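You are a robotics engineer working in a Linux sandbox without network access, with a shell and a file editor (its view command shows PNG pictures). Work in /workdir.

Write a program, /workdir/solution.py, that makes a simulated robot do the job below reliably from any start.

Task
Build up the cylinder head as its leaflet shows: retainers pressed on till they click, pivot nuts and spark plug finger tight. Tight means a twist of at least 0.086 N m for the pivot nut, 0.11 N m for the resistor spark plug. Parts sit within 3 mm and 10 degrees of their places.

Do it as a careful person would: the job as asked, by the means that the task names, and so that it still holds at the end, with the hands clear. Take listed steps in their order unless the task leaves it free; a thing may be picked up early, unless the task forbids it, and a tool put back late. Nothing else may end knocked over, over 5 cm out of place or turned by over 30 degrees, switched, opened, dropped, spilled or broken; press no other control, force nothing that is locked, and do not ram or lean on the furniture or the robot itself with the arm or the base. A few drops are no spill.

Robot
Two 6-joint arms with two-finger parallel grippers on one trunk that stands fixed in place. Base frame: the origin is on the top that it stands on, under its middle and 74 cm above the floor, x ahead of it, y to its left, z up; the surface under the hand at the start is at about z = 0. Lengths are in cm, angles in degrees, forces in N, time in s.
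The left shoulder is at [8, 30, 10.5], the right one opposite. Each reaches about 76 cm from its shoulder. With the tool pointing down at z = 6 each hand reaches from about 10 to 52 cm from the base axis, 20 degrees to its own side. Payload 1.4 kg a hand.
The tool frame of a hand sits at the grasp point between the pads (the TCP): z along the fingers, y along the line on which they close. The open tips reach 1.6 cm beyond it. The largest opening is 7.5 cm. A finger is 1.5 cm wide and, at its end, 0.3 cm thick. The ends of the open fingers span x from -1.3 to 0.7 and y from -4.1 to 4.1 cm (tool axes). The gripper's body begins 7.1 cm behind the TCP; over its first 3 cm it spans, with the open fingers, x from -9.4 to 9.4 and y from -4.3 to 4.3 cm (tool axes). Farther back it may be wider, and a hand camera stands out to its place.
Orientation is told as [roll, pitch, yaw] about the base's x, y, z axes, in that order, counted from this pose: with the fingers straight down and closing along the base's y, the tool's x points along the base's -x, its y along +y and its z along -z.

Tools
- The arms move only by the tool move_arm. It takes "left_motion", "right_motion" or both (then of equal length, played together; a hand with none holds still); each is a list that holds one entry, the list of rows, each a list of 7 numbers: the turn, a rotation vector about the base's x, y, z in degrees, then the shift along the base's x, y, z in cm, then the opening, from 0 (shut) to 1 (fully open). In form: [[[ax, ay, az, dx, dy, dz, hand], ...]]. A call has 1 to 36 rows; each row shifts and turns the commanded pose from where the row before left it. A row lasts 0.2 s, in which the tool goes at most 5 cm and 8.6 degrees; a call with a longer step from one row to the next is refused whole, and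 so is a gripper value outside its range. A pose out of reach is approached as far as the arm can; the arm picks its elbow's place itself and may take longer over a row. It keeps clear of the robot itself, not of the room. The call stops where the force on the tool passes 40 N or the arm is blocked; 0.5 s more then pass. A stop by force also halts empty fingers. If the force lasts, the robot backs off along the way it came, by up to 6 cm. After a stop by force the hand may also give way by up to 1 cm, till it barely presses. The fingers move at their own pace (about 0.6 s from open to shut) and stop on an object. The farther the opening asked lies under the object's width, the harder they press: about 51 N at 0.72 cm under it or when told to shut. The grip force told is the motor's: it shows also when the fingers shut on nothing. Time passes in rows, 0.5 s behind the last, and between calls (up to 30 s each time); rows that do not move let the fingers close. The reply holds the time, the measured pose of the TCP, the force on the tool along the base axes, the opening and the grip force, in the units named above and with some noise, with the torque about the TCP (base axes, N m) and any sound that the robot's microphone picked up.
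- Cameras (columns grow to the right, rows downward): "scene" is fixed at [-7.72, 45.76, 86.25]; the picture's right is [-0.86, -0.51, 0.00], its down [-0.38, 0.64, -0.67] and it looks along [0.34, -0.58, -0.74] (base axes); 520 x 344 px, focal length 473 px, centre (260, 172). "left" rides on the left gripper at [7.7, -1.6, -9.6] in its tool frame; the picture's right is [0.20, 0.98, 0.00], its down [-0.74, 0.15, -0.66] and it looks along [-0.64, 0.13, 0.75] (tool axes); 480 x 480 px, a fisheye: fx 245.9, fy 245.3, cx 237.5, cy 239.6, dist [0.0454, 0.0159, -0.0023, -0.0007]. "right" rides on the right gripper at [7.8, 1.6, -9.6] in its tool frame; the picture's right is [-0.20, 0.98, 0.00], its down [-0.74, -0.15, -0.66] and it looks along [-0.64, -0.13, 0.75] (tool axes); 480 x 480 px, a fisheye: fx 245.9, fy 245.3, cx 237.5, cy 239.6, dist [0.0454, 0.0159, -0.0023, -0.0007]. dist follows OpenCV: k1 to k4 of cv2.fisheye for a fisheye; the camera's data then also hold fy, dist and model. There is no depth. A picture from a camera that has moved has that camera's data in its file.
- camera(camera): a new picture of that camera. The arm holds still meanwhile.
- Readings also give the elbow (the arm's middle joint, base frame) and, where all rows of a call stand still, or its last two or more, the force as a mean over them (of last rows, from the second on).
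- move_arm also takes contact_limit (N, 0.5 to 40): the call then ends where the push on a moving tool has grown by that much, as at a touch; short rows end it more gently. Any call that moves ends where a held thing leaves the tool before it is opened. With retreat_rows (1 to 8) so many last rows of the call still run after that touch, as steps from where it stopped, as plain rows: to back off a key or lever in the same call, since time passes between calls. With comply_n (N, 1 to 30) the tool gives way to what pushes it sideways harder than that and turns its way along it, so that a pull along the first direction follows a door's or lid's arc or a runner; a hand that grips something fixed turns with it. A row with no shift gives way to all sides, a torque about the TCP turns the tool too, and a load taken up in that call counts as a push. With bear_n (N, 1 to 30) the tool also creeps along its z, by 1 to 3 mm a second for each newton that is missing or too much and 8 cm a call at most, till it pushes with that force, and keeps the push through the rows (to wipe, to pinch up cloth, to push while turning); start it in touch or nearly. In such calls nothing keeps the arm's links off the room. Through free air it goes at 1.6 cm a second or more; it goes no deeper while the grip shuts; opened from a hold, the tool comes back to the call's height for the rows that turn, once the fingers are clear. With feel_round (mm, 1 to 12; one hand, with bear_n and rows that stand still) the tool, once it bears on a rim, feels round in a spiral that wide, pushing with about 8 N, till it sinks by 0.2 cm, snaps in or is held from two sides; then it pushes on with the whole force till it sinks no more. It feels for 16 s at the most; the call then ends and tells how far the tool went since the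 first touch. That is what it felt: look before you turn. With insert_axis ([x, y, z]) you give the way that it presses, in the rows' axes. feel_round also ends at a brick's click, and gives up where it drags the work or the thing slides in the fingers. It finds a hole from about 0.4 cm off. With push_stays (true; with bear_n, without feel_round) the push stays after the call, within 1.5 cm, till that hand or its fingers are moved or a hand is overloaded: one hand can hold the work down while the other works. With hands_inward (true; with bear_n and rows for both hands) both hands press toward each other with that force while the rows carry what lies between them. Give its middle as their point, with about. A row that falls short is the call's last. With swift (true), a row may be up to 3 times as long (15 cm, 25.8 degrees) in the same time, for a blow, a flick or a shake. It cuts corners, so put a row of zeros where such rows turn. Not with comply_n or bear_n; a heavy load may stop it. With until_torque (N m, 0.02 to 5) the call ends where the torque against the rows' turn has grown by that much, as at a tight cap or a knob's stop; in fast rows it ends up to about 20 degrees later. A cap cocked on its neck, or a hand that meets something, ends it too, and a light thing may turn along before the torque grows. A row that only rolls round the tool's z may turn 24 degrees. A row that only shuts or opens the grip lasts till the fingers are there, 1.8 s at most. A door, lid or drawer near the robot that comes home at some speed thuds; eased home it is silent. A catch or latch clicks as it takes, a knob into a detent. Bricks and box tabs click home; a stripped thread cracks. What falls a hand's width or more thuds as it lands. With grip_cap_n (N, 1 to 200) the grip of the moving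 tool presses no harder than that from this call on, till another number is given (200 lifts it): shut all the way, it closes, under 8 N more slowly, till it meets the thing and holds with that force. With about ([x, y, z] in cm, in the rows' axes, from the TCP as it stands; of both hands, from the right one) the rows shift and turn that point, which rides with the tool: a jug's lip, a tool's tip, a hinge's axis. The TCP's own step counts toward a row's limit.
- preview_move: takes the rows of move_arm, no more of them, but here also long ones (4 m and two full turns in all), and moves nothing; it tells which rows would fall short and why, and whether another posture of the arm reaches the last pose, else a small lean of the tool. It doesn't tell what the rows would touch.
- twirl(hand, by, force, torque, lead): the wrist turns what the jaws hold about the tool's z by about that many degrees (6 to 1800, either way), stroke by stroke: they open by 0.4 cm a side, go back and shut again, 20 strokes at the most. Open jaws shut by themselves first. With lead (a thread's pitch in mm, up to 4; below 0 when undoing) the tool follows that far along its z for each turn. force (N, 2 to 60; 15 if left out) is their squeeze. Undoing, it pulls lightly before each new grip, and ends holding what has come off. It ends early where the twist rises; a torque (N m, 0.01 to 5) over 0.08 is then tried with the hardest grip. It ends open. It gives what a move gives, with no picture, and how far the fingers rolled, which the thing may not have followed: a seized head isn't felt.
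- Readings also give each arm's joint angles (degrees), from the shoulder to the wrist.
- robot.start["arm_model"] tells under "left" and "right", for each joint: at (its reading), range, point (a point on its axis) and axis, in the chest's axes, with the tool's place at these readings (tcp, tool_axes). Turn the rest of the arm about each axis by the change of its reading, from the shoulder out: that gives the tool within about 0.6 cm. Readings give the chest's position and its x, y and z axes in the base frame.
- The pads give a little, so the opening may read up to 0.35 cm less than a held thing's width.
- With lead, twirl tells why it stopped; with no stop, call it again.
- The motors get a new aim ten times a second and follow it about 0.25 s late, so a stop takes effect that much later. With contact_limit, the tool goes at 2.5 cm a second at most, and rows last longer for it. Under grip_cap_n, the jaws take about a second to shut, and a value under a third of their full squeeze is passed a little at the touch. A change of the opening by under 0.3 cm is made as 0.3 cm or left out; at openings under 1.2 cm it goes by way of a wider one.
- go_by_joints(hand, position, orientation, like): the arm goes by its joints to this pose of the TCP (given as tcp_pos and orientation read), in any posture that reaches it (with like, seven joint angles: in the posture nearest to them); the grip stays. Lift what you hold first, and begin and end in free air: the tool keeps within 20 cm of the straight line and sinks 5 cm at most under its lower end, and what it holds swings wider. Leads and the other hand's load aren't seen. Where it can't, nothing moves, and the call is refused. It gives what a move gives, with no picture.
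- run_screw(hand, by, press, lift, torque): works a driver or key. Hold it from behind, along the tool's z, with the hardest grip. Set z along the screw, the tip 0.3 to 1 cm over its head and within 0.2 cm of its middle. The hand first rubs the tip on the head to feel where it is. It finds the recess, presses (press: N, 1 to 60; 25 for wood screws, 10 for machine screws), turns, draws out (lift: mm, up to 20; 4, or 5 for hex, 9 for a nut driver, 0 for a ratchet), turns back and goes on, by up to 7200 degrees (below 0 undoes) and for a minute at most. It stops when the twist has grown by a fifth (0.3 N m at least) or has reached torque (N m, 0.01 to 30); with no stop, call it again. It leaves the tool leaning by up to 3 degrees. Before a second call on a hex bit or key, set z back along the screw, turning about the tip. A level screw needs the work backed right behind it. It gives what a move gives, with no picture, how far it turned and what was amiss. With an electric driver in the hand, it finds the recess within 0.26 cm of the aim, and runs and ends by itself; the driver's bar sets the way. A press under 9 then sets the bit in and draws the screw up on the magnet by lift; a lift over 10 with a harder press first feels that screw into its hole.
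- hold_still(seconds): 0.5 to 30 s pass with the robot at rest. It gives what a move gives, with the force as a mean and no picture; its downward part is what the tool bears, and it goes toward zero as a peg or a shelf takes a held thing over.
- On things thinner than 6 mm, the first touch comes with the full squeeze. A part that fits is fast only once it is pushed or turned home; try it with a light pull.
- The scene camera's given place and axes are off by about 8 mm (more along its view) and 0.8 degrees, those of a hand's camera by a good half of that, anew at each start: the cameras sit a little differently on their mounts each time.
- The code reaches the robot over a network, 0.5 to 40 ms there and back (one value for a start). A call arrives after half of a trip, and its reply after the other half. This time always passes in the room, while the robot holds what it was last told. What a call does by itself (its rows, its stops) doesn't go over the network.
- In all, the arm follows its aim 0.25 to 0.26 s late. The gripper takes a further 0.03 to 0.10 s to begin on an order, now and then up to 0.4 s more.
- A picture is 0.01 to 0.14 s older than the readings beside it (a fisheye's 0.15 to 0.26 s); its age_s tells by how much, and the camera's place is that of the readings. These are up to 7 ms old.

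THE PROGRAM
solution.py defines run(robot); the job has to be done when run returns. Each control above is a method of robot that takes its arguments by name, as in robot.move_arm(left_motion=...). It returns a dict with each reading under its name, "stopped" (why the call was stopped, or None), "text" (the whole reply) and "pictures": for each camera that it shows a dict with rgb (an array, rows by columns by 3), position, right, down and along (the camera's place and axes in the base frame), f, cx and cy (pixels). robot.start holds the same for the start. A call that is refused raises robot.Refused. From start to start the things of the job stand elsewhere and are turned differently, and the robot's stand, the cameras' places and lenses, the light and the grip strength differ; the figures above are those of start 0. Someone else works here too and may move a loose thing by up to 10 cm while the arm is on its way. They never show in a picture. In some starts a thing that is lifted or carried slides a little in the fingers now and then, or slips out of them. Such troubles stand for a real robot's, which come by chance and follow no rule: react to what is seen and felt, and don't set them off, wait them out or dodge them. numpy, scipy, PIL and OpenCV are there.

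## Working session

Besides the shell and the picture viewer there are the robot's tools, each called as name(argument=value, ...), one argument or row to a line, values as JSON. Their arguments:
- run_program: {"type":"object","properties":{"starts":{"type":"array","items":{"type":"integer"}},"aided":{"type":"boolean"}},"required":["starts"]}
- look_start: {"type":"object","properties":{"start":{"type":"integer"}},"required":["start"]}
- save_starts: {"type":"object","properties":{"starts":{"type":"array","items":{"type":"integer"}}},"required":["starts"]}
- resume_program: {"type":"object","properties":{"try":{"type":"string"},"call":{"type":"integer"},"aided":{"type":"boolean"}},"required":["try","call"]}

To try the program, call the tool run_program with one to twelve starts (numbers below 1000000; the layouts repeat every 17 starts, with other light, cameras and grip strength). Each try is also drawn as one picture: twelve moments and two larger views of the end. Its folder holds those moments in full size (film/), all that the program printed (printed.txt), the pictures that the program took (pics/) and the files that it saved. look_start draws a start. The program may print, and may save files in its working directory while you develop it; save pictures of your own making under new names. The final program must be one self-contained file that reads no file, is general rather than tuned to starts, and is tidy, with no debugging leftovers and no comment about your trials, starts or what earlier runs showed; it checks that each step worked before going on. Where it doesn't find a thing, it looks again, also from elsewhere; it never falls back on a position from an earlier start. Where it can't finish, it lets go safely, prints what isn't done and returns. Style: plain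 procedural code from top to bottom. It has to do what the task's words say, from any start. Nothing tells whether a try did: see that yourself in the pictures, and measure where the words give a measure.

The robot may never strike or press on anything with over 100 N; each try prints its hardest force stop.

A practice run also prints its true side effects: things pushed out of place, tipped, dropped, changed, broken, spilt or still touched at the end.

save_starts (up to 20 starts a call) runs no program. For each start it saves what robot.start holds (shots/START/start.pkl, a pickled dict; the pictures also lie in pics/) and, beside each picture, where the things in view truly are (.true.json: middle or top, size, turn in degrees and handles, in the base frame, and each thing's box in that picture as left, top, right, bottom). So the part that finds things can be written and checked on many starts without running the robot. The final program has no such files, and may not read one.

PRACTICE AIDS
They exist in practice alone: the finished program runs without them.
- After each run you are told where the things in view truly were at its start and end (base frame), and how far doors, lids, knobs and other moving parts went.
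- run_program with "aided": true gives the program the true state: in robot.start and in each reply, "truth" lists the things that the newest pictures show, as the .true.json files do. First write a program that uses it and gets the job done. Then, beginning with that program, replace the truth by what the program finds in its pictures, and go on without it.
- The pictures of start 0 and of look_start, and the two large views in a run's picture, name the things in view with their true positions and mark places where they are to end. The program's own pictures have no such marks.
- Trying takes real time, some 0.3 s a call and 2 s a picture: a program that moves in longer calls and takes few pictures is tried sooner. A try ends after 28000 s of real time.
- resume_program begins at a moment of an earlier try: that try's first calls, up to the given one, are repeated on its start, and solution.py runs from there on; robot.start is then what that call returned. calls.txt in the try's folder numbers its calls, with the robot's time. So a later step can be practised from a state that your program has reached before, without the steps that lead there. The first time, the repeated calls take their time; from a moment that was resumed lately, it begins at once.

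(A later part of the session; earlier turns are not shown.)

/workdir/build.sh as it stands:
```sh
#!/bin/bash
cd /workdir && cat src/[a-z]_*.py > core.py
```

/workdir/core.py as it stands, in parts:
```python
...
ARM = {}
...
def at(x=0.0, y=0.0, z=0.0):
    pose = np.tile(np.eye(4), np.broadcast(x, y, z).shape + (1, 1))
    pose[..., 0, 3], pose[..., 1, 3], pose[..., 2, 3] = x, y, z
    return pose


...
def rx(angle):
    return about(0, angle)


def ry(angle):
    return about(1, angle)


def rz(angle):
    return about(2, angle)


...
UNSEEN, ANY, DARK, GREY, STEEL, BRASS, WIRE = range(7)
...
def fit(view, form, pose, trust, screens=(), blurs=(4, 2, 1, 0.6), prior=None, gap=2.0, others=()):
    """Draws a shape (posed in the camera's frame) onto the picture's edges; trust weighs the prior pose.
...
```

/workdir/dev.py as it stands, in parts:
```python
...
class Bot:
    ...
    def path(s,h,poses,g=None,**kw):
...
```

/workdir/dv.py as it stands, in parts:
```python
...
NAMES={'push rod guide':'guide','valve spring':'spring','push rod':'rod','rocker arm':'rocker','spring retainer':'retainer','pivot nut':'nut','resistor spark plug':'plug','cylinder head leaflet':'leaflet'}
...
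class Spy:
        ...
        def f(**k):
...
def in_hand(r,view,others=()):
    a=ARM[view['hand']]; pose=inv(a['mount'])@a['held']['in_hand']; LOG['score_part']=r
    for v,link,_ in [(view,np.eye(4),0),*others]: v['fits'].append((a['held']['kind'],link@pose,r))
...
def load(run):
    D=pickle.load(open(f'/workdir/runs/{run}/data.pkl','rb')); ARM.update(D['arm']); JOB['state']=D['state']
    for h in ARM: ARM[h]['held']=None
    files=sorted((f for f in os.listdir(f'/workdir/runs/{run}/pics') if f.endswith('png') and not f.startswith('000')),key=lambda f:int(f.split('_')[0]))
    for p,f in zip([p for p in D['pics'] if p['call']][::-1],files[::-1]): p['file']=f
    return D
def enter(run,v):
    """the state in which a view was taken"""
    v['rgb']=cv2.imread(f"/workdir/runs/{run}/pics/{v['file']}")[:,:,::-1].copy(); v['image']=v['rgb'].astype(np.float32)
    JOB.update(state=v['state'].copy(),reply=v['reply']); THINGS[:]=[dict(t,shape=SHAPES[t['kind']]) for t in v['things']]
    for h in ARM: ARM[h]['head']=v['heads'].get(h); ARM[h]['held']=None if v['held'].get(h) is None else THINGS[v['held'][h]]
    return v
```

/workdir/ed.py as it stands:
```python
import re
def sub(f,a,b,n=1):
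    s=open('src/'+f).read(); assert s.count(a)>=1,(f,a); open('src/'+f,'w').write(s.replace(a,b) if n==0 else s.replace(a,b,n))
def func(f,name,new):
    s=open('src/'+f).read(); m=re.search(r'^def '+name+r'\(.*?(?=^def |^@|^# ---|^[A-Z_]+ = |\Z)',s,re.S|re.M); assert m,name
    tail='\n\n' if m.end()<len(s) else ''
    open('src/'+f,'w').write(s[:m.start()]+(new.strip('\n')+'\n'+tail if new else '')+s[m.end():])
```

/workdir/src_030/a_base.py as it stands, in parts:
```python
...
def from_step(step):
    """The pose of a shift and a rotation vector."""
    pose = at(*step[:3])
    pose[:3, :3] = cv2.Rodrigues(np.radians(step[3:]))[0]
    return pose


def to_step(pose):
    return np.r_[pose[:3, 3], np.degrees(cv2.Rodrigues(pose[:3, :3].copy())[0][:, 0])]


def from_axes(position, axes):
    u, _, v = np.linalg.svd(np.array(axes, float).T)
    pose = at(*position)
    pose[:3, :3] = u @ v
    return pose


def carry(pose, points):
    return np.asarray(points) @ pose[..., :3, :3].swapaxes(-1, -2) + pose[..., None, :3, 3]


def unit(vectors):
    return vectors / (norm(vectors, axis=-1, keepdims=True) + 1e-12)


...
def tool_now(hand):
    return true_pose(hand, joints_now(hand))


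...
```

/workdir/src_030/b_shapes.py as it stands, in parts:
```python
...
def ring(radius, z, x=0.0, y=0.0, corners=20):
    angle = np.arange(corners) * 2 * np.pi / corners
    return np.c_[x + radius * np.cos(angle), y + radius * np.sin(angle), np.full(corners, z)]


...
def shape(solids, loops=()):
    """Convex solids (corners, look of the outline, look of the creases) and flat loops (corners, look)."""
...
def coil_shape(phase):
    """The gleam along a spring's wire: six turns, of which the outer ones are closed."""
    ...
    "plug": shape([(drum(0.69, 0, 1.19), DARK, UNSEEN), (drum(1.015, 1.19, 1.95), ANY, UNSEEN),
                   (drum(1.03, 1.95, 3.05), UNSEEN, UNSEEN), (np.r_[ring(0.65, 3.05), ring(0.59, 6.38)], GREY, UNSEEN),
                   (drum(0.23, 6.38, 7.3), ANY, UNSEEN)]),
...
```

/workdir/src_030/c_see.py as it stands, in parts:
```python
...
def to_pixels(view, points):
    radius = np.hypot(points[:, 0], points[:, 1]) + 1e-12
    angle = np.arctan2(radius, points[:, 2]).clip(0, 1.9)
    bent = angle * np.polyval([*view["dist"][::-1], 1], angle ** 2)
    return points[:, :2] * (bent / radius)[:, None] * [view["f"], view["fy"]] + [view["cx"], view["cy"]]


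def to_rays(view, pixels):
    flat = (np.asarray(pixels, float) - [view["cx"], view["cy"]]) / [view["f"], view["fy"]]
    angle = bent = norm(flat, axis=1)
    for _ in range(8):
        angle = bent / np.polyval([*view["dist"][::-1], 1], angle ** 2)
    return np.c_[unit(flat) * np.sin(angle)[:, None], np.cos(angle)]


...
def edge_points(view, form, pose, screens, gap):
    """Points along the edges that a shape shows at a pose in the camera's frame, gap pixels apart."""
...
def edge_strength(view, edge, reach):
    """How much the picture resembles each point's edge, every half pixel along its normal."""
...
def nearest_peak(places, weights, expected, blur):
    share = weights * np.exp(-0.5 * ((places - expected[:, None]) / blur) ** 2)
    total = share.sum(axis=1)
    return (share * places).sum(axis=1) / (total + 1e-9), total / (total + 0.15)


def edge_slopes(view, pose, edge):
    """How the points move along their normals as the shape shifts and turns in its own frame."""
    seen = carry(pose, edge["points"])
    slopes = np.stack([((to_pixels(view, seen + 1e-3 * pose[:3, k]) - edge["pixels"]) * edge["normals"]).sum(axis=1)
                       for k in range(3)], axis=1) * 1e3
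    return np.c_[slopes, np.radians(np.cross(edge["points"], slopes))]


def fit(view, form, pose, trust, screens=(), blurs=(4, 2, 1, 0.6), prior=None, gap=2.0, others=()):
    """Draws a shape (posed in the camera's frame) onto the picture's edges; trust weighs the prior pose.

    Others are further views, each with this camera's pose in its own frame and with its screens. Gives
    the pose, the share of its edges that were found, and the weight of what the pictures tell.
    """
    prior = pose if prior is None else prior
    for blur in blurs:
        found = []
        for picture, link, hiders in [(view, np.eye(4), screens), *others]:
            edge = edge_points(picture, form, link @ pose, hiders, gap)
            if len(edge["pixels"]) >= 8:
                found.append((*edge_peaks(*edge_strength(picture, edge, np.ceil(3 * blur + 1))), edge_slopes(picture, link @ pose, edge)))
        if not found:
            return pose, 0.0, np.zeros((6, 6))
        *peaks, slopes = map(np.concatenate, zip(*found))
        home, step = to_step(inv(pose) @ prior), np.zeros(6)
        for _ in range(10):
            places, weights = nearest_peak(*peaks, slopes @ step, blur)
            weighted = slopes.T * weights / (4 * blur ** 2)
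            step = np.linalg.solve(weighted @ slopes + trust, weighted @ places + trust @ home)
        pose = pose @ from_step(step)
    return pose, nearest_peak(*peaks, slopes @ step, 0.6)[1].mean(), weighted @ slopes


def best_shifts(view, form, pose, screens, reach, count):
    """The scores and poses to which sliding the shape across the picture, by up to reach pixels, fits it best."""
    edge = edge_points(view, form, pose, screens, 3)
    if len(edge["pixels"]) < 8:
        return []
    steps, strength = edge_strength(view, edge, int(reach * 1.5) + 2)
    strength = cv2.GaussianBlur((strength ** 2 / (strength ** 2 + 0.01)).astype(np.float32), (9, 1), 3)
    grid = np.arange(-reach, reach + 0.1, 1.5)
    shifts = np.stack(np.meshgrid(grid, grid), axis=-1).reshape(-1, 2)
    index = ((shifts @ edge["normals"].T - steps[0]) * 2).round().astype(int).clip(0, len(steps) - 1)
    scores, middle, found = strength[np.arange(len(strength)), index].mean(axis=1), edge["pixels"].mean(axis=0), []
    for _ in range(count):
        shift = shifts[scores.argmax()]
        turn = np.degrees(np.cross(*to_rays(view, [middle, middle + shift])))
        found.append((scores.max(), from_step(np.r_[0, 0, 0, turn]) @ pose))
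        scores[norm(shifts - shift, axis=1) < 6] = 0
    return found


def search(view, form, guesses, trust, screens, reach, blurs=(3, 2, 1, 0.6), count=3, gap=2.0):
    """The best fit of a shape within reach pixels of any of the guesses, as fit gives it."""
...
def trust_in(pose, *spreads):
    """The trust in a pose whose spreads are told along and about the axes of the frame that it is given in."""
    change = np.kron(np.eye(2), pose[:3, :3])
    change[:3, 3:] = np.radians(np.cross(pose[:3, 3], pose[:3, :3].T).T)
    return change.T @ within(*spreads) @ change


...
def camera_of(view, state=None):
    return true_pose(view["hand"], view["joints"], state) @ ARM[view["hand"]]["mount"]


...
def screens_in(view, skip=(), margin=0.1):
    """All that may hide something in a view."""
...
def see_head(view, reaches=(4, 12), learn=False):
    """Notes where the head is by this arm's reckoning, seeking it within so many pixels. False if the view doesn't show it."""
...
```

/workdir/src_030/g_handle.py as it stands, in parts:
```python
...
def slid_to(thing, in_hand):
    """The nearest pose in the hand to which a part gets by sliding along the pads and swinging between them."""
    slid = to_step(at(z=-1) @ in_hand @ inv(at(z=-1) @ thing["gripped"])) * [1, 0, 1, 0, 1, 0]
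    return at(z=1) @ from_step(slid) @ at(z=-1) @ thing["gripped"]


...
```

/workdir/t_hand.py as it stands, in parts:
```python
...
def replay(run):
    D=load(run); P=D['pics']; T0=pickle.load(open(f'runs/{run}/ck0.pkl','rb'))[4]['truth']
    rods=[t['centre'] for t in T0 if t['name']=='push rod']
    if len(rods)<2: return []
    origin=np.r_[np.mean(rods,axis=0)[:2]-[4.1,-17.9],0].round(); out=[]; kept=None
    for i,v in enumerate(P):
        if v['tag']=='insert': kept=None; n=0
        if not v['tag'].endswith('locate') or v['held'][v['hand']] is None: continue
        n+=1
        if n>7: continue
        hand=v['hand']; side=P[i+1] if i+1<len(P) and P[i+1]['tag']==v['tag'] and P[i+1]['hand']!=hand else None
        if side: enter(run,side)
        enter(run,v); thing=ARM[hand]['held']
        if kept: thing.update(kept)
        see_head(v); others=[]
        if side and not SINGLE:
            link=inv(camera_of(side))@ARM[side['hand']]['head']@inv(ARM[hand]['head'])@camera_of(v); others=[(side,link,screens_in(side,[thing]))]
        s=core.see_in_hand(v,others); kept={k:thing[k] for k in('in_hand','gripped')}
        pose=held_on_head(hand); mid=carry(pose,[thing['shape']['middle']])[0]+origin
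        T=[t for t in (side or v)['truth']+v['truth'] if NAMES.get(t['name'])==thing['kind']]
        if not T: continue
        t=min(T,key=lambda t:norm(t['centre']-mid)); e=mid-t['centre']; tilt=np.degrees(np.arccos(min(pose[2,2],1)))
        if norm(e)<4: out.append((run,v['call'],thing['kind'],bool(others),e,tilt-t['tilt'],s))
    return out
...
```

View /workdir/v/a.png

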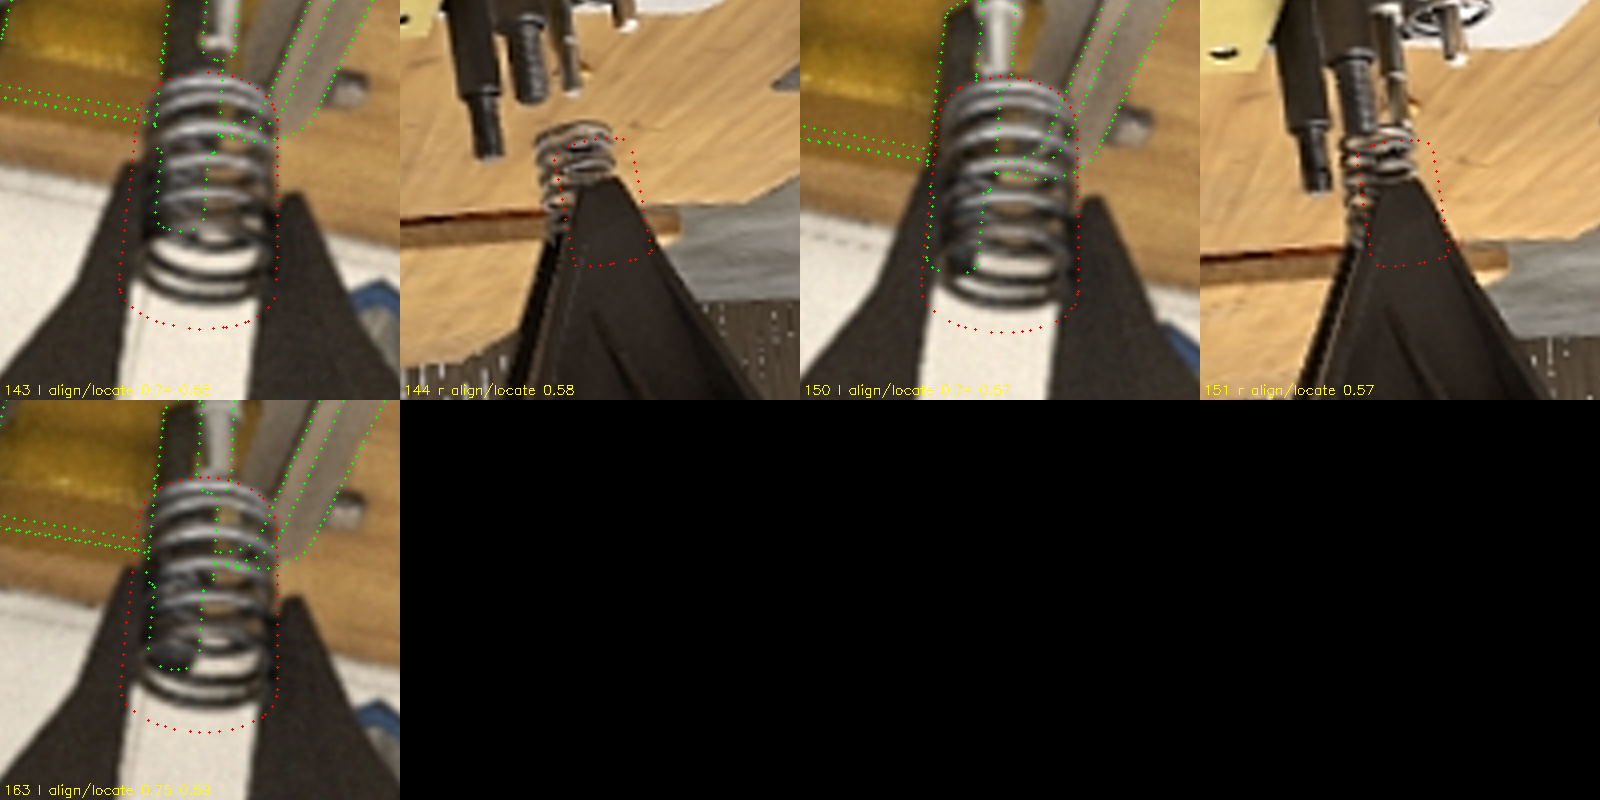

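```bash
cd /workdir && cat > t_level.py <<'E'
from dv import *
import glob
for run in [r[5:] for a in sys.argv[1:] for r in sorted(glob.glob('runs/'+a)) if os.path.exists(r+'/ck0.pkl')]:
    D=load(run); P=D['pics']; T0=pickle.load(open(f'runs/{run}/ck0.pkl','rb'))[4]['truth']
    rods=[t['centre'] for t in T0 if t['name']=='push rod']; origin=np.r_[np.mean(rods,axis=0)[:2]-[4.1,-17.9],0].round(); out=[]
    for i,v in enumerate(P):
        if v['tag']=='insert' and P[i-1]['tag']=='pick/reach_for':
            enter(run,v); hand=v['hand']; thing=ARM[hand]['held']; level=P[i-1]['things'][v['held'][hand]].get('level',0) if len(P[i-1]['things'])==len(v['things']) else np.nan
            see_head(v); T=[t for t in v['truth'] if NAMES.get(t['name'])==thing['kind']]
            if not T: continue
            t=max(T,key=lambda t:t['centre'][2]); true=carry(inv(tool_now(hand))@ARM[hand]['head'],[t['centre']-origin])[0]
            e=true-carry(thing['taken'],[thing['shape']['middle']])[0]; ray=unit(-ARM[hand]['mount'][:3,3])
            out.append(f"{thing['kind'][:3]}{hand[0]} {level:+.2f}:{e@ray:+.2f}/{np.cross(ray,e)[1]:+.2f}")
    print(run[4:],' '.join(out))
E
OMP_NUM_THREADS=1 python t_level.py '030_*' 2>&1 | cut -c1-330
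```

```text
start27 guil +0.03:+0.02/-0.02 sprl +0.11:+0.10/-0.01 sprl +0.37:+0.42/+0.19 retl +0.15:+0.19/-0.03 retl +0.02:+0.23/-0.12 retl +0.10:+0.49/-0.22 retl +0.09:+0.06/+0.04 rodr +0.00:+0.03/+0.02 rodr +0.00:+0.13/+0.01 rocl +0.10:+0.15/-0.01 rocl +0.19:+0.24/-0.10 nutr +0.18:+0.10/-0.18 nutl +0.12:+0.13/-0.07 plul +0.22:+0.64/+0.09
start28 guil +0.03:-0.00/+0.01 sprr +0.02:+0.03/+0.03 sprl +0.11:+0.01/+0.07 retl +0.08:-0.03/+0.06 retl +0.23:+0.06/-0.04 rodr +0.00:+0.02/-0.19 rodr +0.00:+0.06/-0.11
start29 guir +0.31:+0.13/+0.03 sprr +0.10:-0.08/+0.06 sprr +0.27:+0.01/-0.10 retr +0.21:+0.06/-0.02 retr +0.10:+0.19/-0.09
start30 guil +0.31:+0.04/-0.02 sprl +0.09:-0.13/+0.11 sprl +0.13:+0.80/+0.90 sprl +0.04:-0.01/+0.04 retl +0.26:+0.07/+0.01 retl +0.27:+0.20/-0.01 rodl +0.00:+0.69/-0.10
start31 guir +0.05:+0.00/-0.05 sprr +0.07:+0.05/+0.21 sprl +0.01:-0.05/+0.07 retr +0.03:+0.32/+0.34 retr +0.17:+0.03/-0.06 rodr +0.00:+0.21/-0.07 rodr +0.00:+0.24/+0.06
start32 guil +0.15:+0.08/-0.04 sprl +0.02:+0.01/-0.03 sprl +0.12:+0.18/-0.01 retl +0.08:+0.09/-0.02 retl +0.09:+0.30/-0.11 rodl +0.00:-0.10/-0.09 rodl +0.00:-0.16/-0.16 rocl +0.27:+0.15/-0.03 rocl +0.15:+0.16/-0.04 nutr +0.28:-0.53/+0.09 nutr +0.10:-0.17/-0.30 plur +0.34:+0.15/-0.16
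start33 guil +0.03:-0.15/-0.00 sprr +0.03:-0.05/+0.04 sprl +0.07:+0.01/+0.01 retr +0.28:+0.04/-0.04 retl +0.05:-0.00/+0.00 rodr +0.00:+0.01/-0.05 rodr +0.00:+0.06/+0.03 rocr +0.32:+0.13/-0.11 rocr +0.06:+0.11/-0.10 nutr +0.23:+0.02/-0.18 nutr +0.16:-5.00/-1.00 plur +0.38:+0.21/+0.02
start34 guir +0.40:+0.06/+0.00 sprr +0.10:-0.05/+0.06 sprr +0.31:+0.36/+0.04 retr +0.13:-0.03/+0.04 retl +0.11:+0.06/-0.02 rodr +0.00:+0.06/-0.04 rodr +0.00:-0.03/-0.03 rocr +0.15:+0.21/-0.05 rocr +0.11:+0.14/-0.08 nutl +0.08:+0.20/-0.02 nutr +0.25:+0.25/+0.06 plul +0.06:+0.39/+0.17
start35 guil +0.09:+0.19/+0.02 sprl +0.06:-0.06/+0.03 sprl +0.05:+0.05/+0.05 retl +0.07:+0.09/-0.12 retl +0.12:-0.02/+0.06 rodl +0.00:+0.01/-0.17 rodl +0.00:+0.00/-0.12 rocl +0.08:+0.10/-0.07 rocl +0.07:+0.22/-0.02 nutr +0.23:+0.05/+0.07 nutr +0.38:+0.15/-0.20 plul +0.08:+0.30/+0.15
start36 guil +0.20:+0.02/-0.05 sprl +0.06:-0.17/+0.09 sprl +0.14:+0.15/-0.03 retl -0.03:-0.02/-0.01 retl +0.03:-0.03/+0.05 rodl +0.00:-0.47/-0.10
start38 guir +0.09:-0.03/+0.00 sprl +0.15:-0.03/+0.02
```

```bash
cd /workdir && python - <<'E'
from ed import *
s=open('t_hand.py').read()
s=s.replace("        n+=1\n","        n+=1\n        if kinds and v['things'][v['held'][v['hand']]]['kind'] not in kinds: continue\n")
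open('t_hand.py','w').write(s)
sub('b_shapes','WIRE','PALE',0)
sub('c_see','WIRE','PALE',0)
sub('b_shapes',"ring(0.59, 6.38)], GREY, UNSEEN)","ring(0.59, 6.38)], PALE, UNSEEN)")
func('c_see','best_shifts','''def shift_scores(view, edge, shifts):
    """How well the picture bears out the edges as they shift along their normals, for each row of shifts."""
    steps, strength = edge_strength(view, edge, int(abs(shifts).max()) + 2)
    strength = cv2.GaussianBlur((strength ** 2 / (strength ** 2 + 0.01)).astype(np.float32), (9, 1), 3)
    return strength[np.arange(len(strength)), ((shifts - steps[0]) * 2).round().astype(int)].mean(axis=1)


def best_shifts(view, form, pose, screens, reach, count):
    """The scores and poses to which sliding the shape across the picture, by up to reach pixels, fits it best."""
    edge = edge_points(view, form, pose, screens, 3)
    if len(edge["pixels"]) < 8:
        return []
    grid = np.arange(-reach, reach + 0.1, 1.5)
    shifts = np.stack(np.meshgrid(grid, grid), axis=-1).reshape(-1, 2)
    scores, middle, found = shift_scores(view, edge, shifts @ edge["normals"].T), edge["pixels"].mean(axis=0), []
    for _ in range(count):
        shift = shifts[scores.argmax()]
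        turn = np.degrees(np.cross(*to_rays(view, [middle, middle + shift])))
        found.append((scores.max(), from_step(np.r_[0, 0, 0, turn]) @ pose))
        scores[norm(shifts - shift, axis=1) < 6] = 0
    return found
''')
func('g_handle','see_in_hand','''def slides_seen(views, thing, form):
    """The poses in the hand to which the views suggest that a part has slid and swung, the likeliest first."""
    back, found = inv(ARM[views[0][0]["hand"]]["mount"]), []
    slides = np.mgrid[-1.5:1.51:0.1, 0:1, -1.5:1.51:0.1].reshape(3, -1).T
    if len(views) == 1:
        slides = slides[abs(slides @ unit(inv(back)[:3, 3])) < 0.2]
    for swing in range(-36, 37, 6 if thing["kind"] == "rod" else 12):
        start, scores = at(z=1) @ ry(swing) @ at(z=-1) @ thing["gripped"], -0.03 * norm(slides, axis=1) - 0.001 * abs(swing)
        for view, link, screens in views:
            edge = edge_points(view, form, link @ back @ start, screens, 2)
            if len(edge["pixels"]) >= 8:
                shifts = slides @ start[:3, :3] @ edge_slopes(view, link @ back @ start, edge)[:, :3].T
                scores = scores + shift_scores(view, edge, shifts) / len(views)
        for _ in range(2):
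            found.append((scores.max(), at(*slides[scores.argmax()]) @ start))
            scores[norm(slides - slides[scores.argmax()], axis=1) < 0.35] = -1
    return [pose for _, pose in sorted(found, key=lambda result: -result[0])]


def see_in_hand(view, others=()):
    """Corrects the pose of the held part in the hand. Gives the share of its edges that were found."""
    mount, thing = ARM[view["hand"]]["mount"], ARM[view["hand"]]["held"]
    form, screens, rest = thing.get("detail", thing["shape"]), screens_in(view, [thing]), thing["gripped"]
    blind = not others and thing["kind"] == "rod"
    trust = trust_in(at(z=-1) @ rest, 0.15, 0.06, 0.15 if others else 0.03, 0.7, 0.3 if blind else 2.5, 0.7)
    pose, score, _ = fit(view, form, inv(mount) @ thing["in_hand"], trust, screens, (2, 1, 0.6), inv(mount) @ rest, 1.5, others)
    for start in [] if blind else slides_seen([(view, np.eye(4), screens), *others], thing, form)[:4]:
        other = fit(view, form, inv(mount) @ start, trust, screens, (2, 1, 0.6), None, 1.5, others)
        if other[1] > score + (0.03 if others else 0.09):
            pose, score = other[:2]
    if score > 0.35:
        thing["in_hand"], moved = mount @ pose, to_step(inv(rest) @ mount @ pose)
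        if moved @ trust @ moved > 12 and not blind:
            thing["gripped"] = slid_to(thing, thing["in_hand"])
    return score
''')
sub('c_see','''        *peaks, slopes = map(np.concatenate, zip(*found))
''','''        *peaks, slopes = map(np.concatenate, zip(*found))
        shares = np.concatenate([np.full(len(own), len(own) ** -0.5) for *_, own in found])
''')
sub('c_see','return pose, nearest_peak(*peaks, slopes @ step, 0.6)[1].mean(), weighted @ slopes','return pose, np.average(nearest_peak(*peaks, slopes @ step, 0.6)[1], weights=shares), weighted @ slopes')
E
./build.sh; sed -i "s/LOG\['score_part'\]=r$/LOG['score_part']=r/" dv.py; time OMP_NUM_THREADS=1 python t_hand.py '030_*' 2>&1 | cut -c1-220
```

```text
guide two 35 bias [-0.01 -0.02 -0.11] xy90 0.07 z90 0.06 tilt90 1.2 score [0.72 0.77] bad 0 []
guide one 31 bias [-0.05  0.02 -0.07] xy90 0.11 z90 0.08 tilt90 1.7 score [0.72 0.77] bad 0 []
spring two 62 bias [-0.11 -0.03  0.06] xy90 0.49 z90 0.4 tilt90 4.8 score [0.54 0.6 ] bad 15 [('0_start27', 143), ('0_start27', 150), ('0_start27', 163)]
spring one 51 bias [-0.06  0.01  0.02] xy90 0.34 z90 0.42 tilt90 2.9 score [0.5  0.58] bad 11 [('0_start30', 249), ('0_start30', 255), ('0_start30', 261)]
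retainer two 24 bias [-0.05 -0.02 -0.05] xy90 0.1 z90 0.13 tilt90 2.5 score [0.69 0.77] bad 1 [('0_start31', 221)]
retainer one 98 bias [-0.13  0.02 -0.01] xy90 0.19 z90 0.13 tilt90 2.9 score [0.67 0.75] bad 3 [('0_start27', 420), ('0_start30', 436), ('0_start30', 442)]
rod two 19 bias [ 0.05  0.01 -0.06] xy90 0.13 z90 0.15 tilt90 1.8 score [0.73 0.78] bad 0 []
rod one 88 bias [ 0.03 -0.04 -0.06] xy90 0.83 z90 0.22 tilt90 10.1 score [0.66 0.74] bad 12 [('0_start28', 329), ('0_start30', 701), ('0_start30', 702)]
rocker two 61 bias [-0.04 -0.01 -0.12] xy90 0.12 z90 0.1 tilt90 1.6 score [0.6  0.65] bad 0 []
nut two 26 bias [ 0.    0.   -0.11] xy90 0.25 z90 0.13 tilt90 2.1 score [0.43 0.73] bad 2 [('0_start33', 781), ('0_start33', 788)]
nut one 22 bias [-0.09  0.02 -0.08] xy90 0.13 z90 0.11 tilt90 6.5 score [0.66 0.7 ] bad 2 [('0_start34', 826), ('0_start35', 509)]
plug two 7 bias [-0.04  0.01  0.56] xy90 0.11 z90 0.06 tilt90 3.6 score [0.37 0.4 ] bad 0 []
plug one 19 bias [-0.11 -0.04  0.11] xy90 0.15 z90 0.26 tilt90 5.4 score [0.26 0.51] bad 0 []Traceback (most recent call last):
  File "<stdin>", line 5, in <module>
  File "/workdir/ed.py", line 3, in sub
    s=open('src/'+f).read(); assert s.count(a)>=1,(f,a); open('src/'+f,'w').write(s.replace(a,b) if n==0 else s.replace(a,b,n))
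      ~~~~^^^^^^^^^^
FileNotFoundError: [Errno 2] No such file or directory: 'src/b_shapes'

real	1m59.345s
user	3m19.183s
sys	0m4.282s
```

```bash
cd /workdir && cat > ed.py <<'E'
import re
def _p(f): return 'src/'+f+('' if f.endswith('.py') else '.py')
def sub(f,a,b,n=1):
    s=open(_p(f)).read(); assert s.count(a)>=1,(f,a); open(_p(f),'w').write(s.replace(a,b) if n==0 else s.replace(a,b,n))
def func(f,name,new):
    s=open(_p(f)).read(); m=re.search(r'^(@lru_cache\(\w+\)\n)?def '+name+r'\(.*?(?=\n\n\n\S|\Z)',s,re.S|re.M); assert m,(f,name)
    tail=s[m.end():]; new=new.strip('\n')
    open(_p(f),'w').write((s[:m.start()]+new+tail if new else s[:m.start()].rstrip('\n')+tail).rstrip('\n')+'\n')
E
python - <<'E'
from ed import *
sub('b_shapes','WIRE','PALE',0)
sub('c_see','WIRE','PALE',0)
sub('b_shapes',"ring(0.59, 6.38)], GREY, UNSEEN)","ring(0.59, 6.38)], PALE, UNSEEN)")
func('c_see','best_shifts','''def shift_scores(view, edge, shifts):
    """How well the picture bears out the edges as they shift along their normals, for each row of shifts."""
    steps, strength = edge_strength(view, edge, int(abs(shifts).max()) + 2)
    strength = cv2.GaussianBlur((strength ** 2 / (strength ** 2 + 0.01)).astype(np.float32), (9, 1), 3)
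    return strength[np.arange(len(strength)), ((shifts - steps[0]) * 2).round().astype(int)].mean(axis=1)


def best_shifts(view, form, pose, screens, reach, count):
    """The scores and poses to which sliding the shape across the picture, by up to reach pixels, fits it best."""
    edge = edge_points(view, form, pose, screens, 3)
    if len(edge["pixels"]) < 8:
        return []
    grid = np.arange(-reach, reach + 0.1, 1.5)
    shifts = np.stack(np.meshgrid(grid, grid), axis=-1).reshape(-1, 2)
    scores, middle, found = shift_scores(view, edge, shifts @ edge["normals"].T), edge["pixels"].mean(axis=0), []
    for _ in range(count):
        shift = shifts[scores.argmax()]
        turn = np.degrees(np.cross(*to_rays(view, [middle, middle + shift])))
        found.append((scores.max(), from_step(np.r_[0, 0, 0, turn]) @ pose))
        scores[norm(shifts - shift, axis=1) < 6] = 0
    return found
''')
func('g_handle','see_in_hand','''def slides_seen(views, thing, form):
    """The poses in the hand to which the views suggest that a part has slid and swung, the likeliest first."""
    back, found = inv(ARM[views[0][0]["hand"]]["mount"]), []
    slides = np.mgrid[-1.5:1.51:0.1, 0:1, -1.5:1.51:0.1].reshape(3, -1).T
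    if len(views) == 1:
        slides = slides[abs(slides @ unit(inv(back)[:3, 3])) < 0.2]
    for swing in range(-36, 37, 6 if thing["kind"] == "rod" else 12):
        start, scores = at(z=1) @ ry(swing) @ at(z=-1) @ thing["gripped"], -0.03 * norm(slides, axis=1) - 0.001 * abs(swing)
        for view, link, screens in views:
            edge = edge_points(view, form, link @ back @ start, screens, 2)
            if len(edge["pixels"]) >= 8:
                shifts = slides @ start[:3, :3] @ edge_slopes(view, link @ back @ start, edge)[:, :3].T
                scores = scores + shift_scores(view, edge, shifts) / len(views)
        for _ in range(2):
            found.append((scores.max(), at(*slides[scores.argmax()]) @ start))
            scores[norm(slides - slides[scores.argmax()], axis=1) < 0.35] = -1
    return [pose for _, pose in sorted(found, key=lambda result: -result[0])]


def see_in_hand(view, others=()):
    """Corrects the pose of the held part in the hand. Gives the share of its edges that were found."""
    mount, thing = ARM[view["hand"]]["mount"], ARM[view["hand"]]["held"]
    form, screens, rest = thing.get("detail", thing["shape"]), screens_in(view, [thing]), thing["gripped"]
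    blind = not others and thing["kind"] == "rod"
    trust = trust_in(at(z=-1) @ rest, 0.15, 0.06, 0.15 if others else 0.03, 0.7, 0.3 if blind else 2.5, 0.7)
    pose, score, _ = fit(view, form, inv(mount) @ thing["in_hand"], trust, screens, (2, 1, 0.6), inv(mount) @ rest, 1.5, others)
    for start in [] if blind else slides_seen([(view, np.eye(4), screens), *others], thing, form)[:4]:
        other = fit(view, form, inv(mount) @ start, trust, screens, (2, 1, 0.6), None, 1.5, others)
        if other[1] > score + (0.03 if others else 0.09):
            pose, score = other[:2]
    if score > 0.35:
        thing["in_hand"], moved = mount @ pose, to_step(inv(rest) @ mount @ pose)
        if moved @ trust @ moved > 12 and not blind:
            thing["gripped"] = slid_to(thing, thing["in_hand"])
    return score
''')
sub('c_see','''        *peaks, slopes = map(np.concatenate, zip(*found))
''','''        *peaks, slopes = map(np.concatenate, zip(*found))
        shares = np.concatenate([np.full(len(own), len(own) ** -0.5) for *_, own in found])
''')
sub('c_see','return pose, nearest_peak(*peaks, slopes @ step, 0.6)[1].mean(), weighted @ slopes','return pose, np.average(nearest_peak(*peaks, slopes @ step, 0.6)[1], weights=shares), weighted @ slopes')
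E
./build.sh; time OMP_NUM_THREADS=1 python t_hand.py '030_*' 2>&1 | cut -c1-220
```

```text
guide two 35 bias [-0.01 -0.02 -0.11] xy90 0.07 z90 0.06 tilt90 1.2 score [0.7  0.75] bad 0 []
guide one 31 bias [-0.05  0.02 -0.07] xy90 0.11 z90 0.08 tilt90 1.7 score [0.72 0.77] bad 0 []
spring two 62 bias [-0.12 -0.02  0.07] xy90 0.38 z90 0.35 tilt90 2.7 score [0.54 0.61] bad 13 [('0_start27', 108), ('0_start27', 112), ('0_start27', 115)]
spring one 51 bias [-0.05  0.01  0.01] xy90 0.29 z90 0.31 tilt90 2.4 score [0.49 0.59] bad 3 [('0_start30', 249), ('0_start30', 266), ('0_start30', 268)]
retainer two 24 bias [-0.02 -0.02 -0.08] xy90 0.15 z90 0.15 tilt90 8.5 score [0.72 0.78] bad 3 [('0_start29', 237), ('0_start31', 221), ('0_start35', 221)]
retainer one 98 bias [-0.12  0.02 -0.01] xy90 0.17 z90 0.13 tilt90 2.8 score [0.67 0.75] bad 3 [('0_start27', 420), ('0_start30', 436), ('0_start36', 196)]
rod two 19 bias [ 0.06  0.01 -0.1 ] xy90 0.13 z90 0.18 tilt90 1.1 score [0.74 0.78] bad 0 []
rod one 88 bias [-0.   -0.03 -0.08] xy90 0.31 z90 0.26 tilt90 3.0 score [0.65 0.72] bad 7 [('0_start30', 701), ('0_start30', 702), ('0_start30', 703)]
rocker two 61 bias [-0.04 -0.01 -0.12] xy90 0.15 z90 0.11 tilt90 1.6 score [0.6  0.65] bad 0 []
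nut two 26 bias [ 0.01  0.   -0.11] xy90 0.11 z90 0.17 tilt90 9.9 score [0.68 0.73] bad 6 [('0_start32', 640), ('0_start32', 646), ('0_start32', 649)]
nut one 22 bias [-0.09  0.03 -0.08] xy90 0.14 z90 0.11 tilt90 6.5 score [0.66 0.7 ] bad 2 [('0_start34', 826), ('0_start35', 509)]
plug two 7 bias [-0.01 -0.02 -0.02] xy90 0.08 z90 0.61 tilt90 2.8 score [0.52 0.6 ] bad 3 [('0_start27', 1101), ('0_start27', 1108), ('0_start27', 1111)]
plug one 19 bias [-0.09 -0.02  0.07] xy90 0.23 z90 0.37 tilt90 4.9 score [0.45 0.53] bad 3 [('0_start34', 951), ('0_start34', 954), ('0_start34', 958)]
real	1m22.171s
user	2m31.390s
sys	0m3.887s
```

```bash
cd /workdir && cat > t_hand2.py <<'E'
"""t_hand2.py RUN:call ... : first fit against the fit from the truth"""
from dv import *
I=[]
for a in sys.argv[1:]:
    run,c=a.split(':'); D=load(run); P=D['pics']; T0=pickle.load(open(f'runs/{run}/ck0.pkl','rb'))[4]['truth']
    origin=np.r_[np.mean([t['centre'] for t in T0 if t['name']=='push rod'],axis=0)[:2]-[4.1,-17.9],0].round()
    i=next(i for i,v in enumerate(P) if v['call']==int(c)); v,side=P[i],P[i+1]; enter(run,side); enter(run,v); hand=v['hand']; thing=ARM[hand]['held']; see_head(v)
    link=inv(camera_of(side))@ARM[side['hand']]['head']@inv(ARM[hand]['head'])@camera_of(v); others=[(side,link,screens_in(side,[thing]))]
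    form=thing.get('detail',thing['shape']); mount=ARM[hand]['mount']; before=thing['in_hand']
    t=max([t for t in v['truth']+side['truth'] if NAMES.get(t['name'])==thing['kind']],key=lambda t:t['centre'][2])
    true=at(*(carry(inv(tool_now(hand))@ARM[hand]['head'],[t['centre']-origin-[0,0,.05]])-carry(before,[thing['shape']['middle']]))[0])@before
    core.see_in_hand(v,others); got=thing['in_hand']; trust=trust_in(at(z=-1)@true,.1,.06,.1,.7,2.5,.7)
    true=mount@fit(v,form,inv(mount)@true,trust,screens_in(v,[thing]),(1,.6),None,1.5,others)[0]; row=[]
    for name,ih in(('got',got),('true',true)):
        sc=[fit(w,form,l@inv(mount)@ih,np.eye(6)*1e9,s,(.6,),None,1.5)[1] for w,l,s in[(v,np.eye(4),screens_in(v,[thing])),*others]]
        print(a,name,to_step(at(z=-1)@ih@inv(at(z=-1)@thing['taken'])),np.round(sc,2))
        for w,l,s in[(v,np.eye(4),screens_in(v,[thing])),*others]:
            e=edge_points(w,form,l@inv(mount)@ih,s,2); c0=to_pixels(w,carry(l@inv(mount)@true,[thing['shape']['middle']]))[0].astype(int).clip(40,440); k=5
            im=cv2.resize(w['rgb'][c0[1]-40:c0[1]+40,c0[0]-40:c0[0]+40,::-1],None,fx=k,fy=k,interpolation=cv2.INTER_CUBIC)
            for p in e['pixels']: cv2.circle(im,tuple(((p-c0+40.5)*k-.5).round().astype(int).tolist()),1,(0,0,255) if name=='got' else (0,255,0),-1)
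            row.append(im)
    I.append(np.hstack(row))
cv2.imwrite('v/a.png',np.vstack(I))
E
rm -f v/a.png; OMP_NUM_THREADS=1 python t_hand2.py 030_start27:108 030_start27:143 030_start32:640
```

```text
030_start27:108 got [ 0.34 -0.08 -0.47 -0.07 -2.93 -0.08] [0.6  0.63]
030_start27:108 true [ 0.11 -0.05 -0.11 -0.32 -1.88  0.21] [0.51 0.7 ]
030_start27:143 got [ 0.25 -0.13 -0.21 -0.3  -2.45  0.2 ] [0.6  0.64]
030_start27:143 true [-0.23  0.02  0.72  0.16  6.08 -0.  ] [0.59 0.65]
030_start32:640 got [  0.03  -0.01  -0.52   0.   -11.37  -0.03] [0.   0.75]
030_start32:640 true [-0.05  0.08 -0.34  0.03 -0.93 -0.07] [0.   0.67]
```

View /workdir/v/a.png

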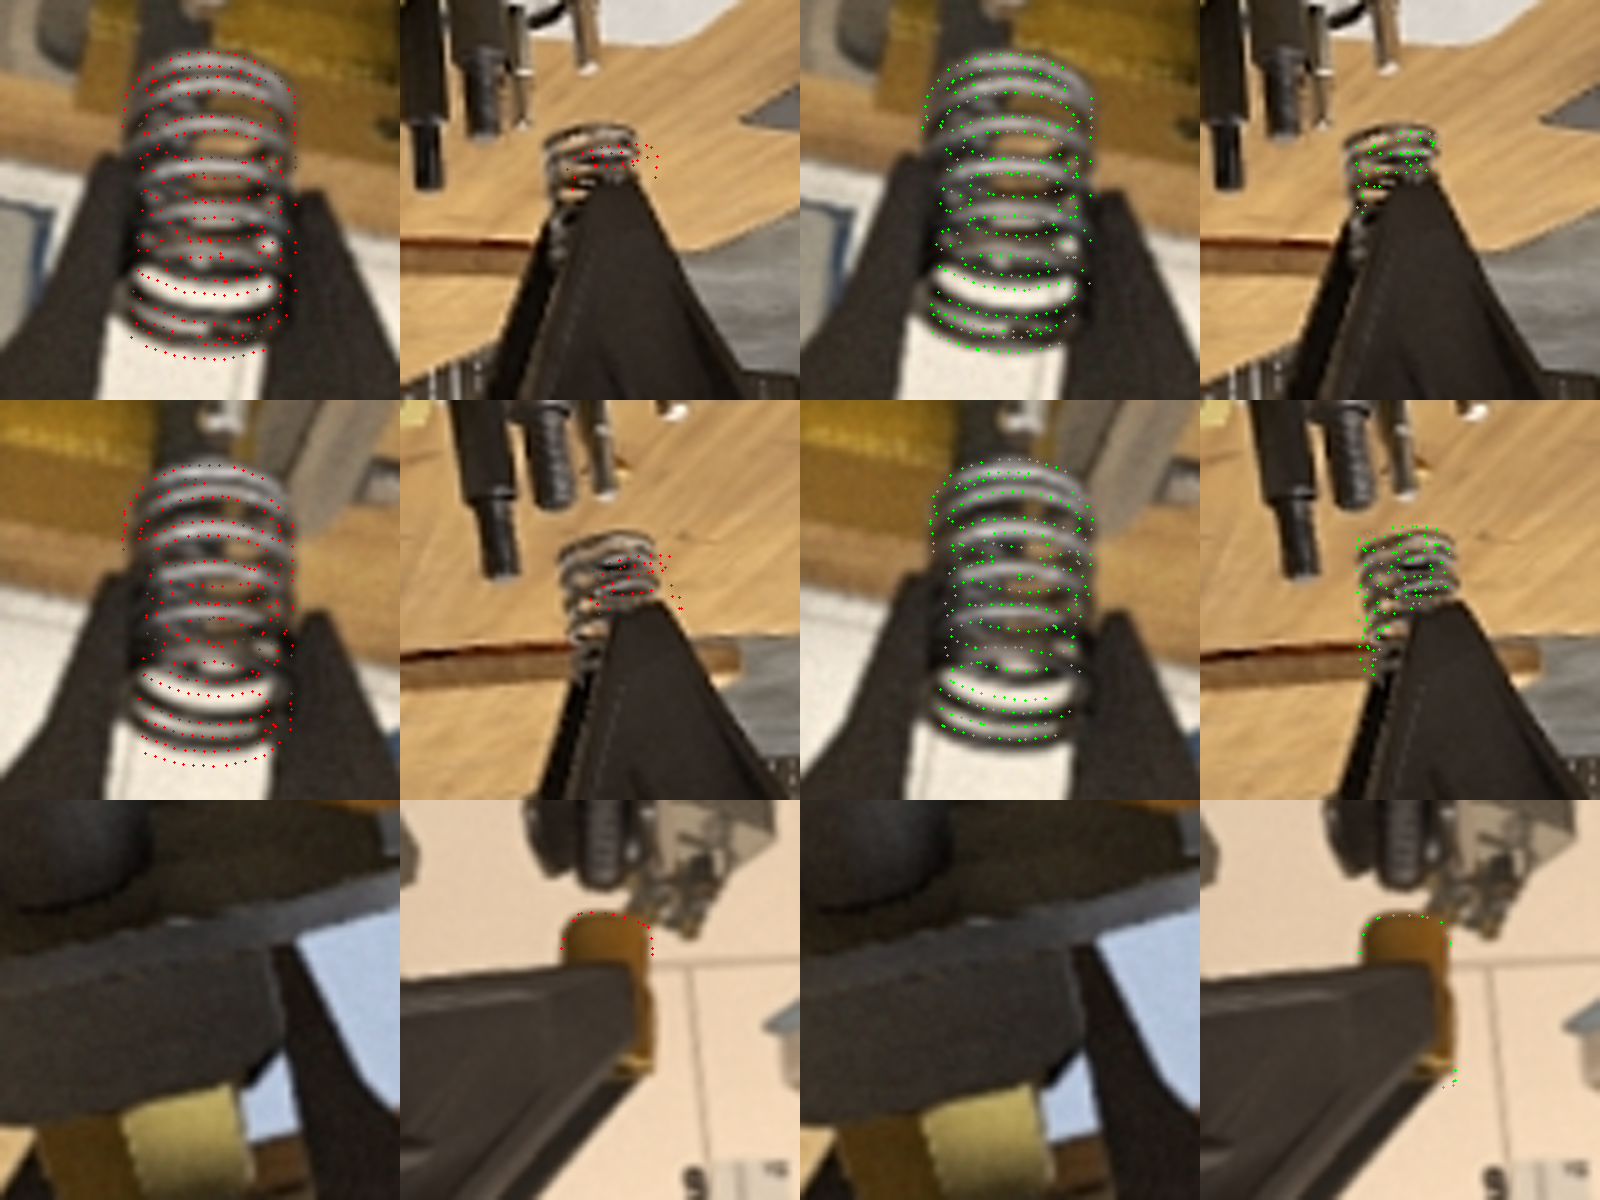

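```bash
cd /workdir && rm -f v/a.png; python show.py 030_start32 "637,639,640,641" 4; sed -n '/step 10 /,/step 11 /p' runs/030_start32/log.txt | cut -c1-190 | head -24
```

```text
=== step 10 nut (0, 2.1) call 621 t 1168.5 cpu 72
[621] choose_move nut (0,2.10) -> (9.43,right,237,None) at [19.28 13.23  0.75] lean 5 tilt 0 w 1.73 
[624]   see_on_table right nut 25 -> True 0.75 [19.05 13.05  0.75] 
[626]   see_on_table right nut 8 -> True 0.68 [19.01 13.13  0.75] 
[629]   feel_table right nut -> True 2.11 
[630]   see_on_table right nut 5 -> True 0.67 [19.27 12.97  0.85] 
[635] pick right nut 237 -> True F [-0.6, 0.4, -0.4] w 1.63 T[18.7, 13.1, 3.8] y-124.0 t90 z[3.0, 4.5] 
[639]  watch right 2.05 -> True  
[641]   locate right True -> [-0.13  2.24 14.74] tilt [0.94 0.44] s 0.61 0.67 ih [-0.01 -0.   -0.33 -0.13] F [0.7, 1.1, 0.2] w 1.63 T[36.8, 18.2, 16.0] y-179.0 t1 z[14.8, 17.1] 
[647]   locate right True -> [-0.01  2.08 14.6 ] tilt [-0.23  1.07] s 0.61 0.63 ih [-0.01 -0.   -0.43  0.7 ] F [-0.3, 0.2, 1.1] w 1.63 T[36.9, 18.1, 15.9] y-180.0 t1 z[14.7, 17.0] 
[650]   locate right True -> [ 0.01  1.67 13.45] tilt [0.01 0.94] s 0.63 0.00 ih [-0.01 -0.   -0.43  0.7 ] F [-0.3, -0.6, 1.0] w 1.63 T[37.0, 18.1, 14.7] y-180.0 t0 z[13.5, 15.9] 
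[650]  pass_gates right [ 0.   2.1 13.5] True -> True  
[654]  see_seated right nut True -> ([-0.03 -0.07 -0.14  0.31  1.42 -3.37],0.72) T[37.0, 18.1, 14.7] y-180.0 t0 z[13.5, 15.8] 
[654] insert right (0,2.10) -> True  
[654]  choose_turn nut -> (2.12,left,25,40,120)  
[729]  ! move_arm tighten ['stopped in row 16 (left hand): the torque grew by the amount asked; the commanded pose is now the measured one']
[733]  ! move_arm tighten ['stopped in row 2 (left hand): the torque grew by the amount asked; the commanded pose is now the measured one']
[736]  see_seated left nut False -> ([ 0.13 -0.05 -0.3   2.2   0.02  0.64],0.78) T[37.0, 18.1, 14.0] y-178.0 t0 z[12.8, 15.1] 
[736] tighten nut -> True  
=== step 11 plug (-7.2, 0) call 736 t 1478.6 cpu 74
```

View /workdir/v/a.png

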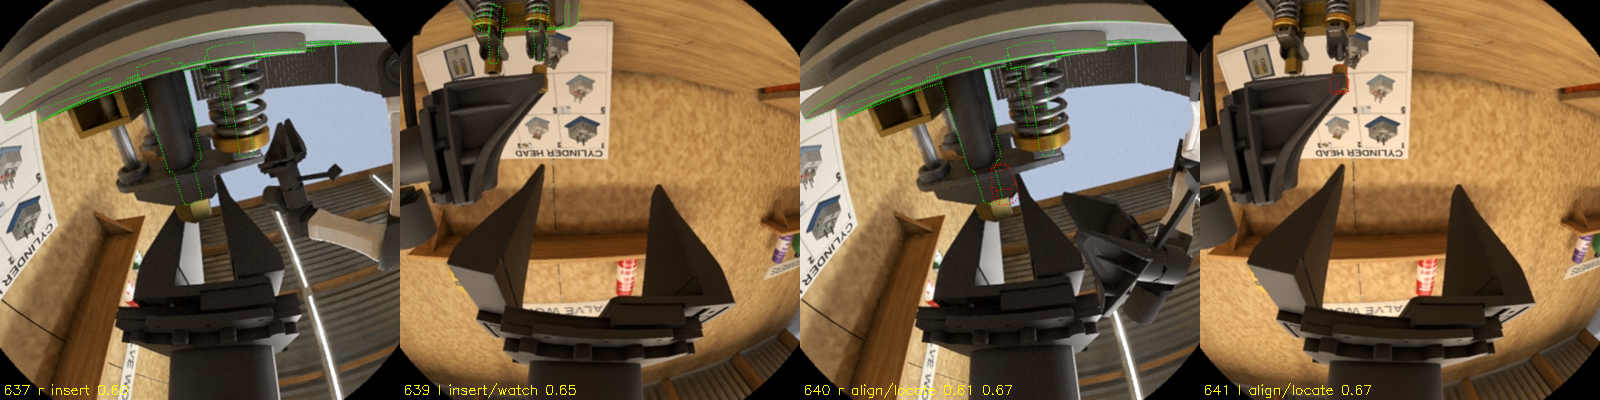

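```bash
cd /workdir && cat > t_coil.py <<'E'
from dv import *
import glob
from multiprocessing import Pool
def coil(phase,r,z0,z1,w,look=PALE):
    turn = np.arange(0, 2161, 30)
    height = np.interp(turn, [0, 260, 400, 1760, 1900, 2160], [0.09, 0.21, 0.375, 2.505, 2.67, 2.79]); height=z0+(height-.09)/2.7*(z1-z0)
    cuts = carry(rz(turn + phase) @ at(r, 0, height) @ rx(90), ring(w, 0, corners=6))
    form = shape([(np.r_[first, last], look, UNSEEN) for first, last in zip(cuts, cuts[1:])])
    lengthwise = norm(form["ends"][:, 0] - form["ends"][:, 1], axis=1) > 0.3
    return dict(form, **{key: form[key][lengthwise] for key in ("ends", "normals", "looks", "owners")})
VAR=[(.92,.09,2.79,.08),(.92,.09,2.87,.08),(.92,.09,2.95,.08),(.96,.09,2.87,.08),(.88,.09,2.87,.08),(.92,.09,2.87,.11)]
def work(run):
    D=load(run); P=D['pics']; T0=pickle.load(open(f'runs/{run}/ck0.pkl','rb'))[4]['truth']; out=[]
    origin=np.r_[np.mean([t['centre'] for t in T0 if t['name']=='push rod'],axis=0)[:2]-[4.1,-17.9],0].round()
    for v in P:
        if v['tag']=='insert' and v['things'][v['held'][v['hand']]]['kind']=='spring':
            enter(run,v); hand=v['hand']; thing=ARM[hand]['held']; see_head(v); mount=ARM[hand]['mount']; before=thing['in_hand']
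            t=max([t for t in v['truth'] if NAMES.get(t['name'])=='spring'],key=lambda t:t['centre'][2])
            true=at(*(carry(inv(tool_now(hand))@ARM[hand]['head'],[t['centre']-origin-[0,0,.08]])-carry(before,[thing['shape']['middle']]))[0])@before
            pose=inv(mount)@true; ray=unit(pose[:3,3]); A=from_axes([0,0,0],[unit(np.cross([0,1,0],ray)),np.cross(ray,unit(np.cross([0,1,0],ray))),ray]); A[:3,3]=carry(pose,[[0,0,1.5]])[0]
            trust=trust_in(inv(A)@pose,.15,.15,.02,1,1,1); scr=screens_in(v,[thing]); row=[]
            ph0=next(p for p in range(0,360,30) if np.allclose(coil_shape(p)['corners'],thing['detail']['corners']))
            for var in VAR:
                fs=[(search(v,coil(p,*var),[pose],trust,scr,4,(1.5,1,.6),1,1.5),p) for p in range(0,360,30)]
                (q,s,_),p=max(fs,key=lambda f:f[0][1]); row.append((s,(p-ph0+180)%360-180,fs[ph0//30][0][1],to_step(inv(pose)@q)[2]))
            out.append(row)
    return out
R=np.array(sum(Pool(2).map(work,[r[5:] for r in sorted(glob.glob('runs/030_*')) if os.path.exists(r+'/ck0.pkl')]),[]))
for k,var in enumerate(VAR): print(var,R[:,k,0].mean().round(3),'own phase',R[:,k,2].mean().round(3),'dz',np.median(R[:,k,3]).round(2),R[:,k,1].astype(int))
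E
time OMP_NUM_THREADS=1 python t_coil.py 2>&1 | cut -c1-220
```

```text
(0.92, 0.09, 2.79, 0.08) 0.546 own phase 0.528 dz 0.01 [ -90 -150  -90  -60  -30 -120    0    0 -120    0   60    0    0   30   30  -30 -120   60  -60  150    0   60]
(0.92, 0.09, 2.87, 0.08) 0.553 own phase 0.535 dz 0.03 [ -90 -150  -90  -60  -30   90   30    0   60    0    0    0 -180    0 -180    0 -150   60  -30  -30    0  150]
(0.92, 0.09, 2.95, 0.08) 0.564 own phase 0.55 dz -0.0 [   0  -90  -90  -90 -180   30    0    0   60    0    0  -60  -90  -60  150    0    0    0  -60  -30    0   30]
(0.96, 0.09, 2.87, 0.08) 0.591 own phase 0.581 dz 0.03 [   0 -120  -30  -60  -90    0   30   30    0    0  -30  -30  150  -30   90    0  -30    0  -30  -30  -30  -30]
(0.88, 0.09, 2.87, 0.08) 0.541 own phase 0.526 dz -0.01 [ -90 -180  -90 -120  -30  120    0   60  -90    0   60  -30  -60  150    0  -30 -120  -60   30  150   30    0]
(0.92, 0.09, 2.87, 0.11) 0.534 own phase 0.498 dz 0.01 [ -90 -180 -120  -90 -180   90  -60   30  -90  -30  -30 -150 -120   60 -150    0   30    0  -30  150  -90  150]
real	1m59.507s
user	2m56.728s
sys	0m26.013s
```

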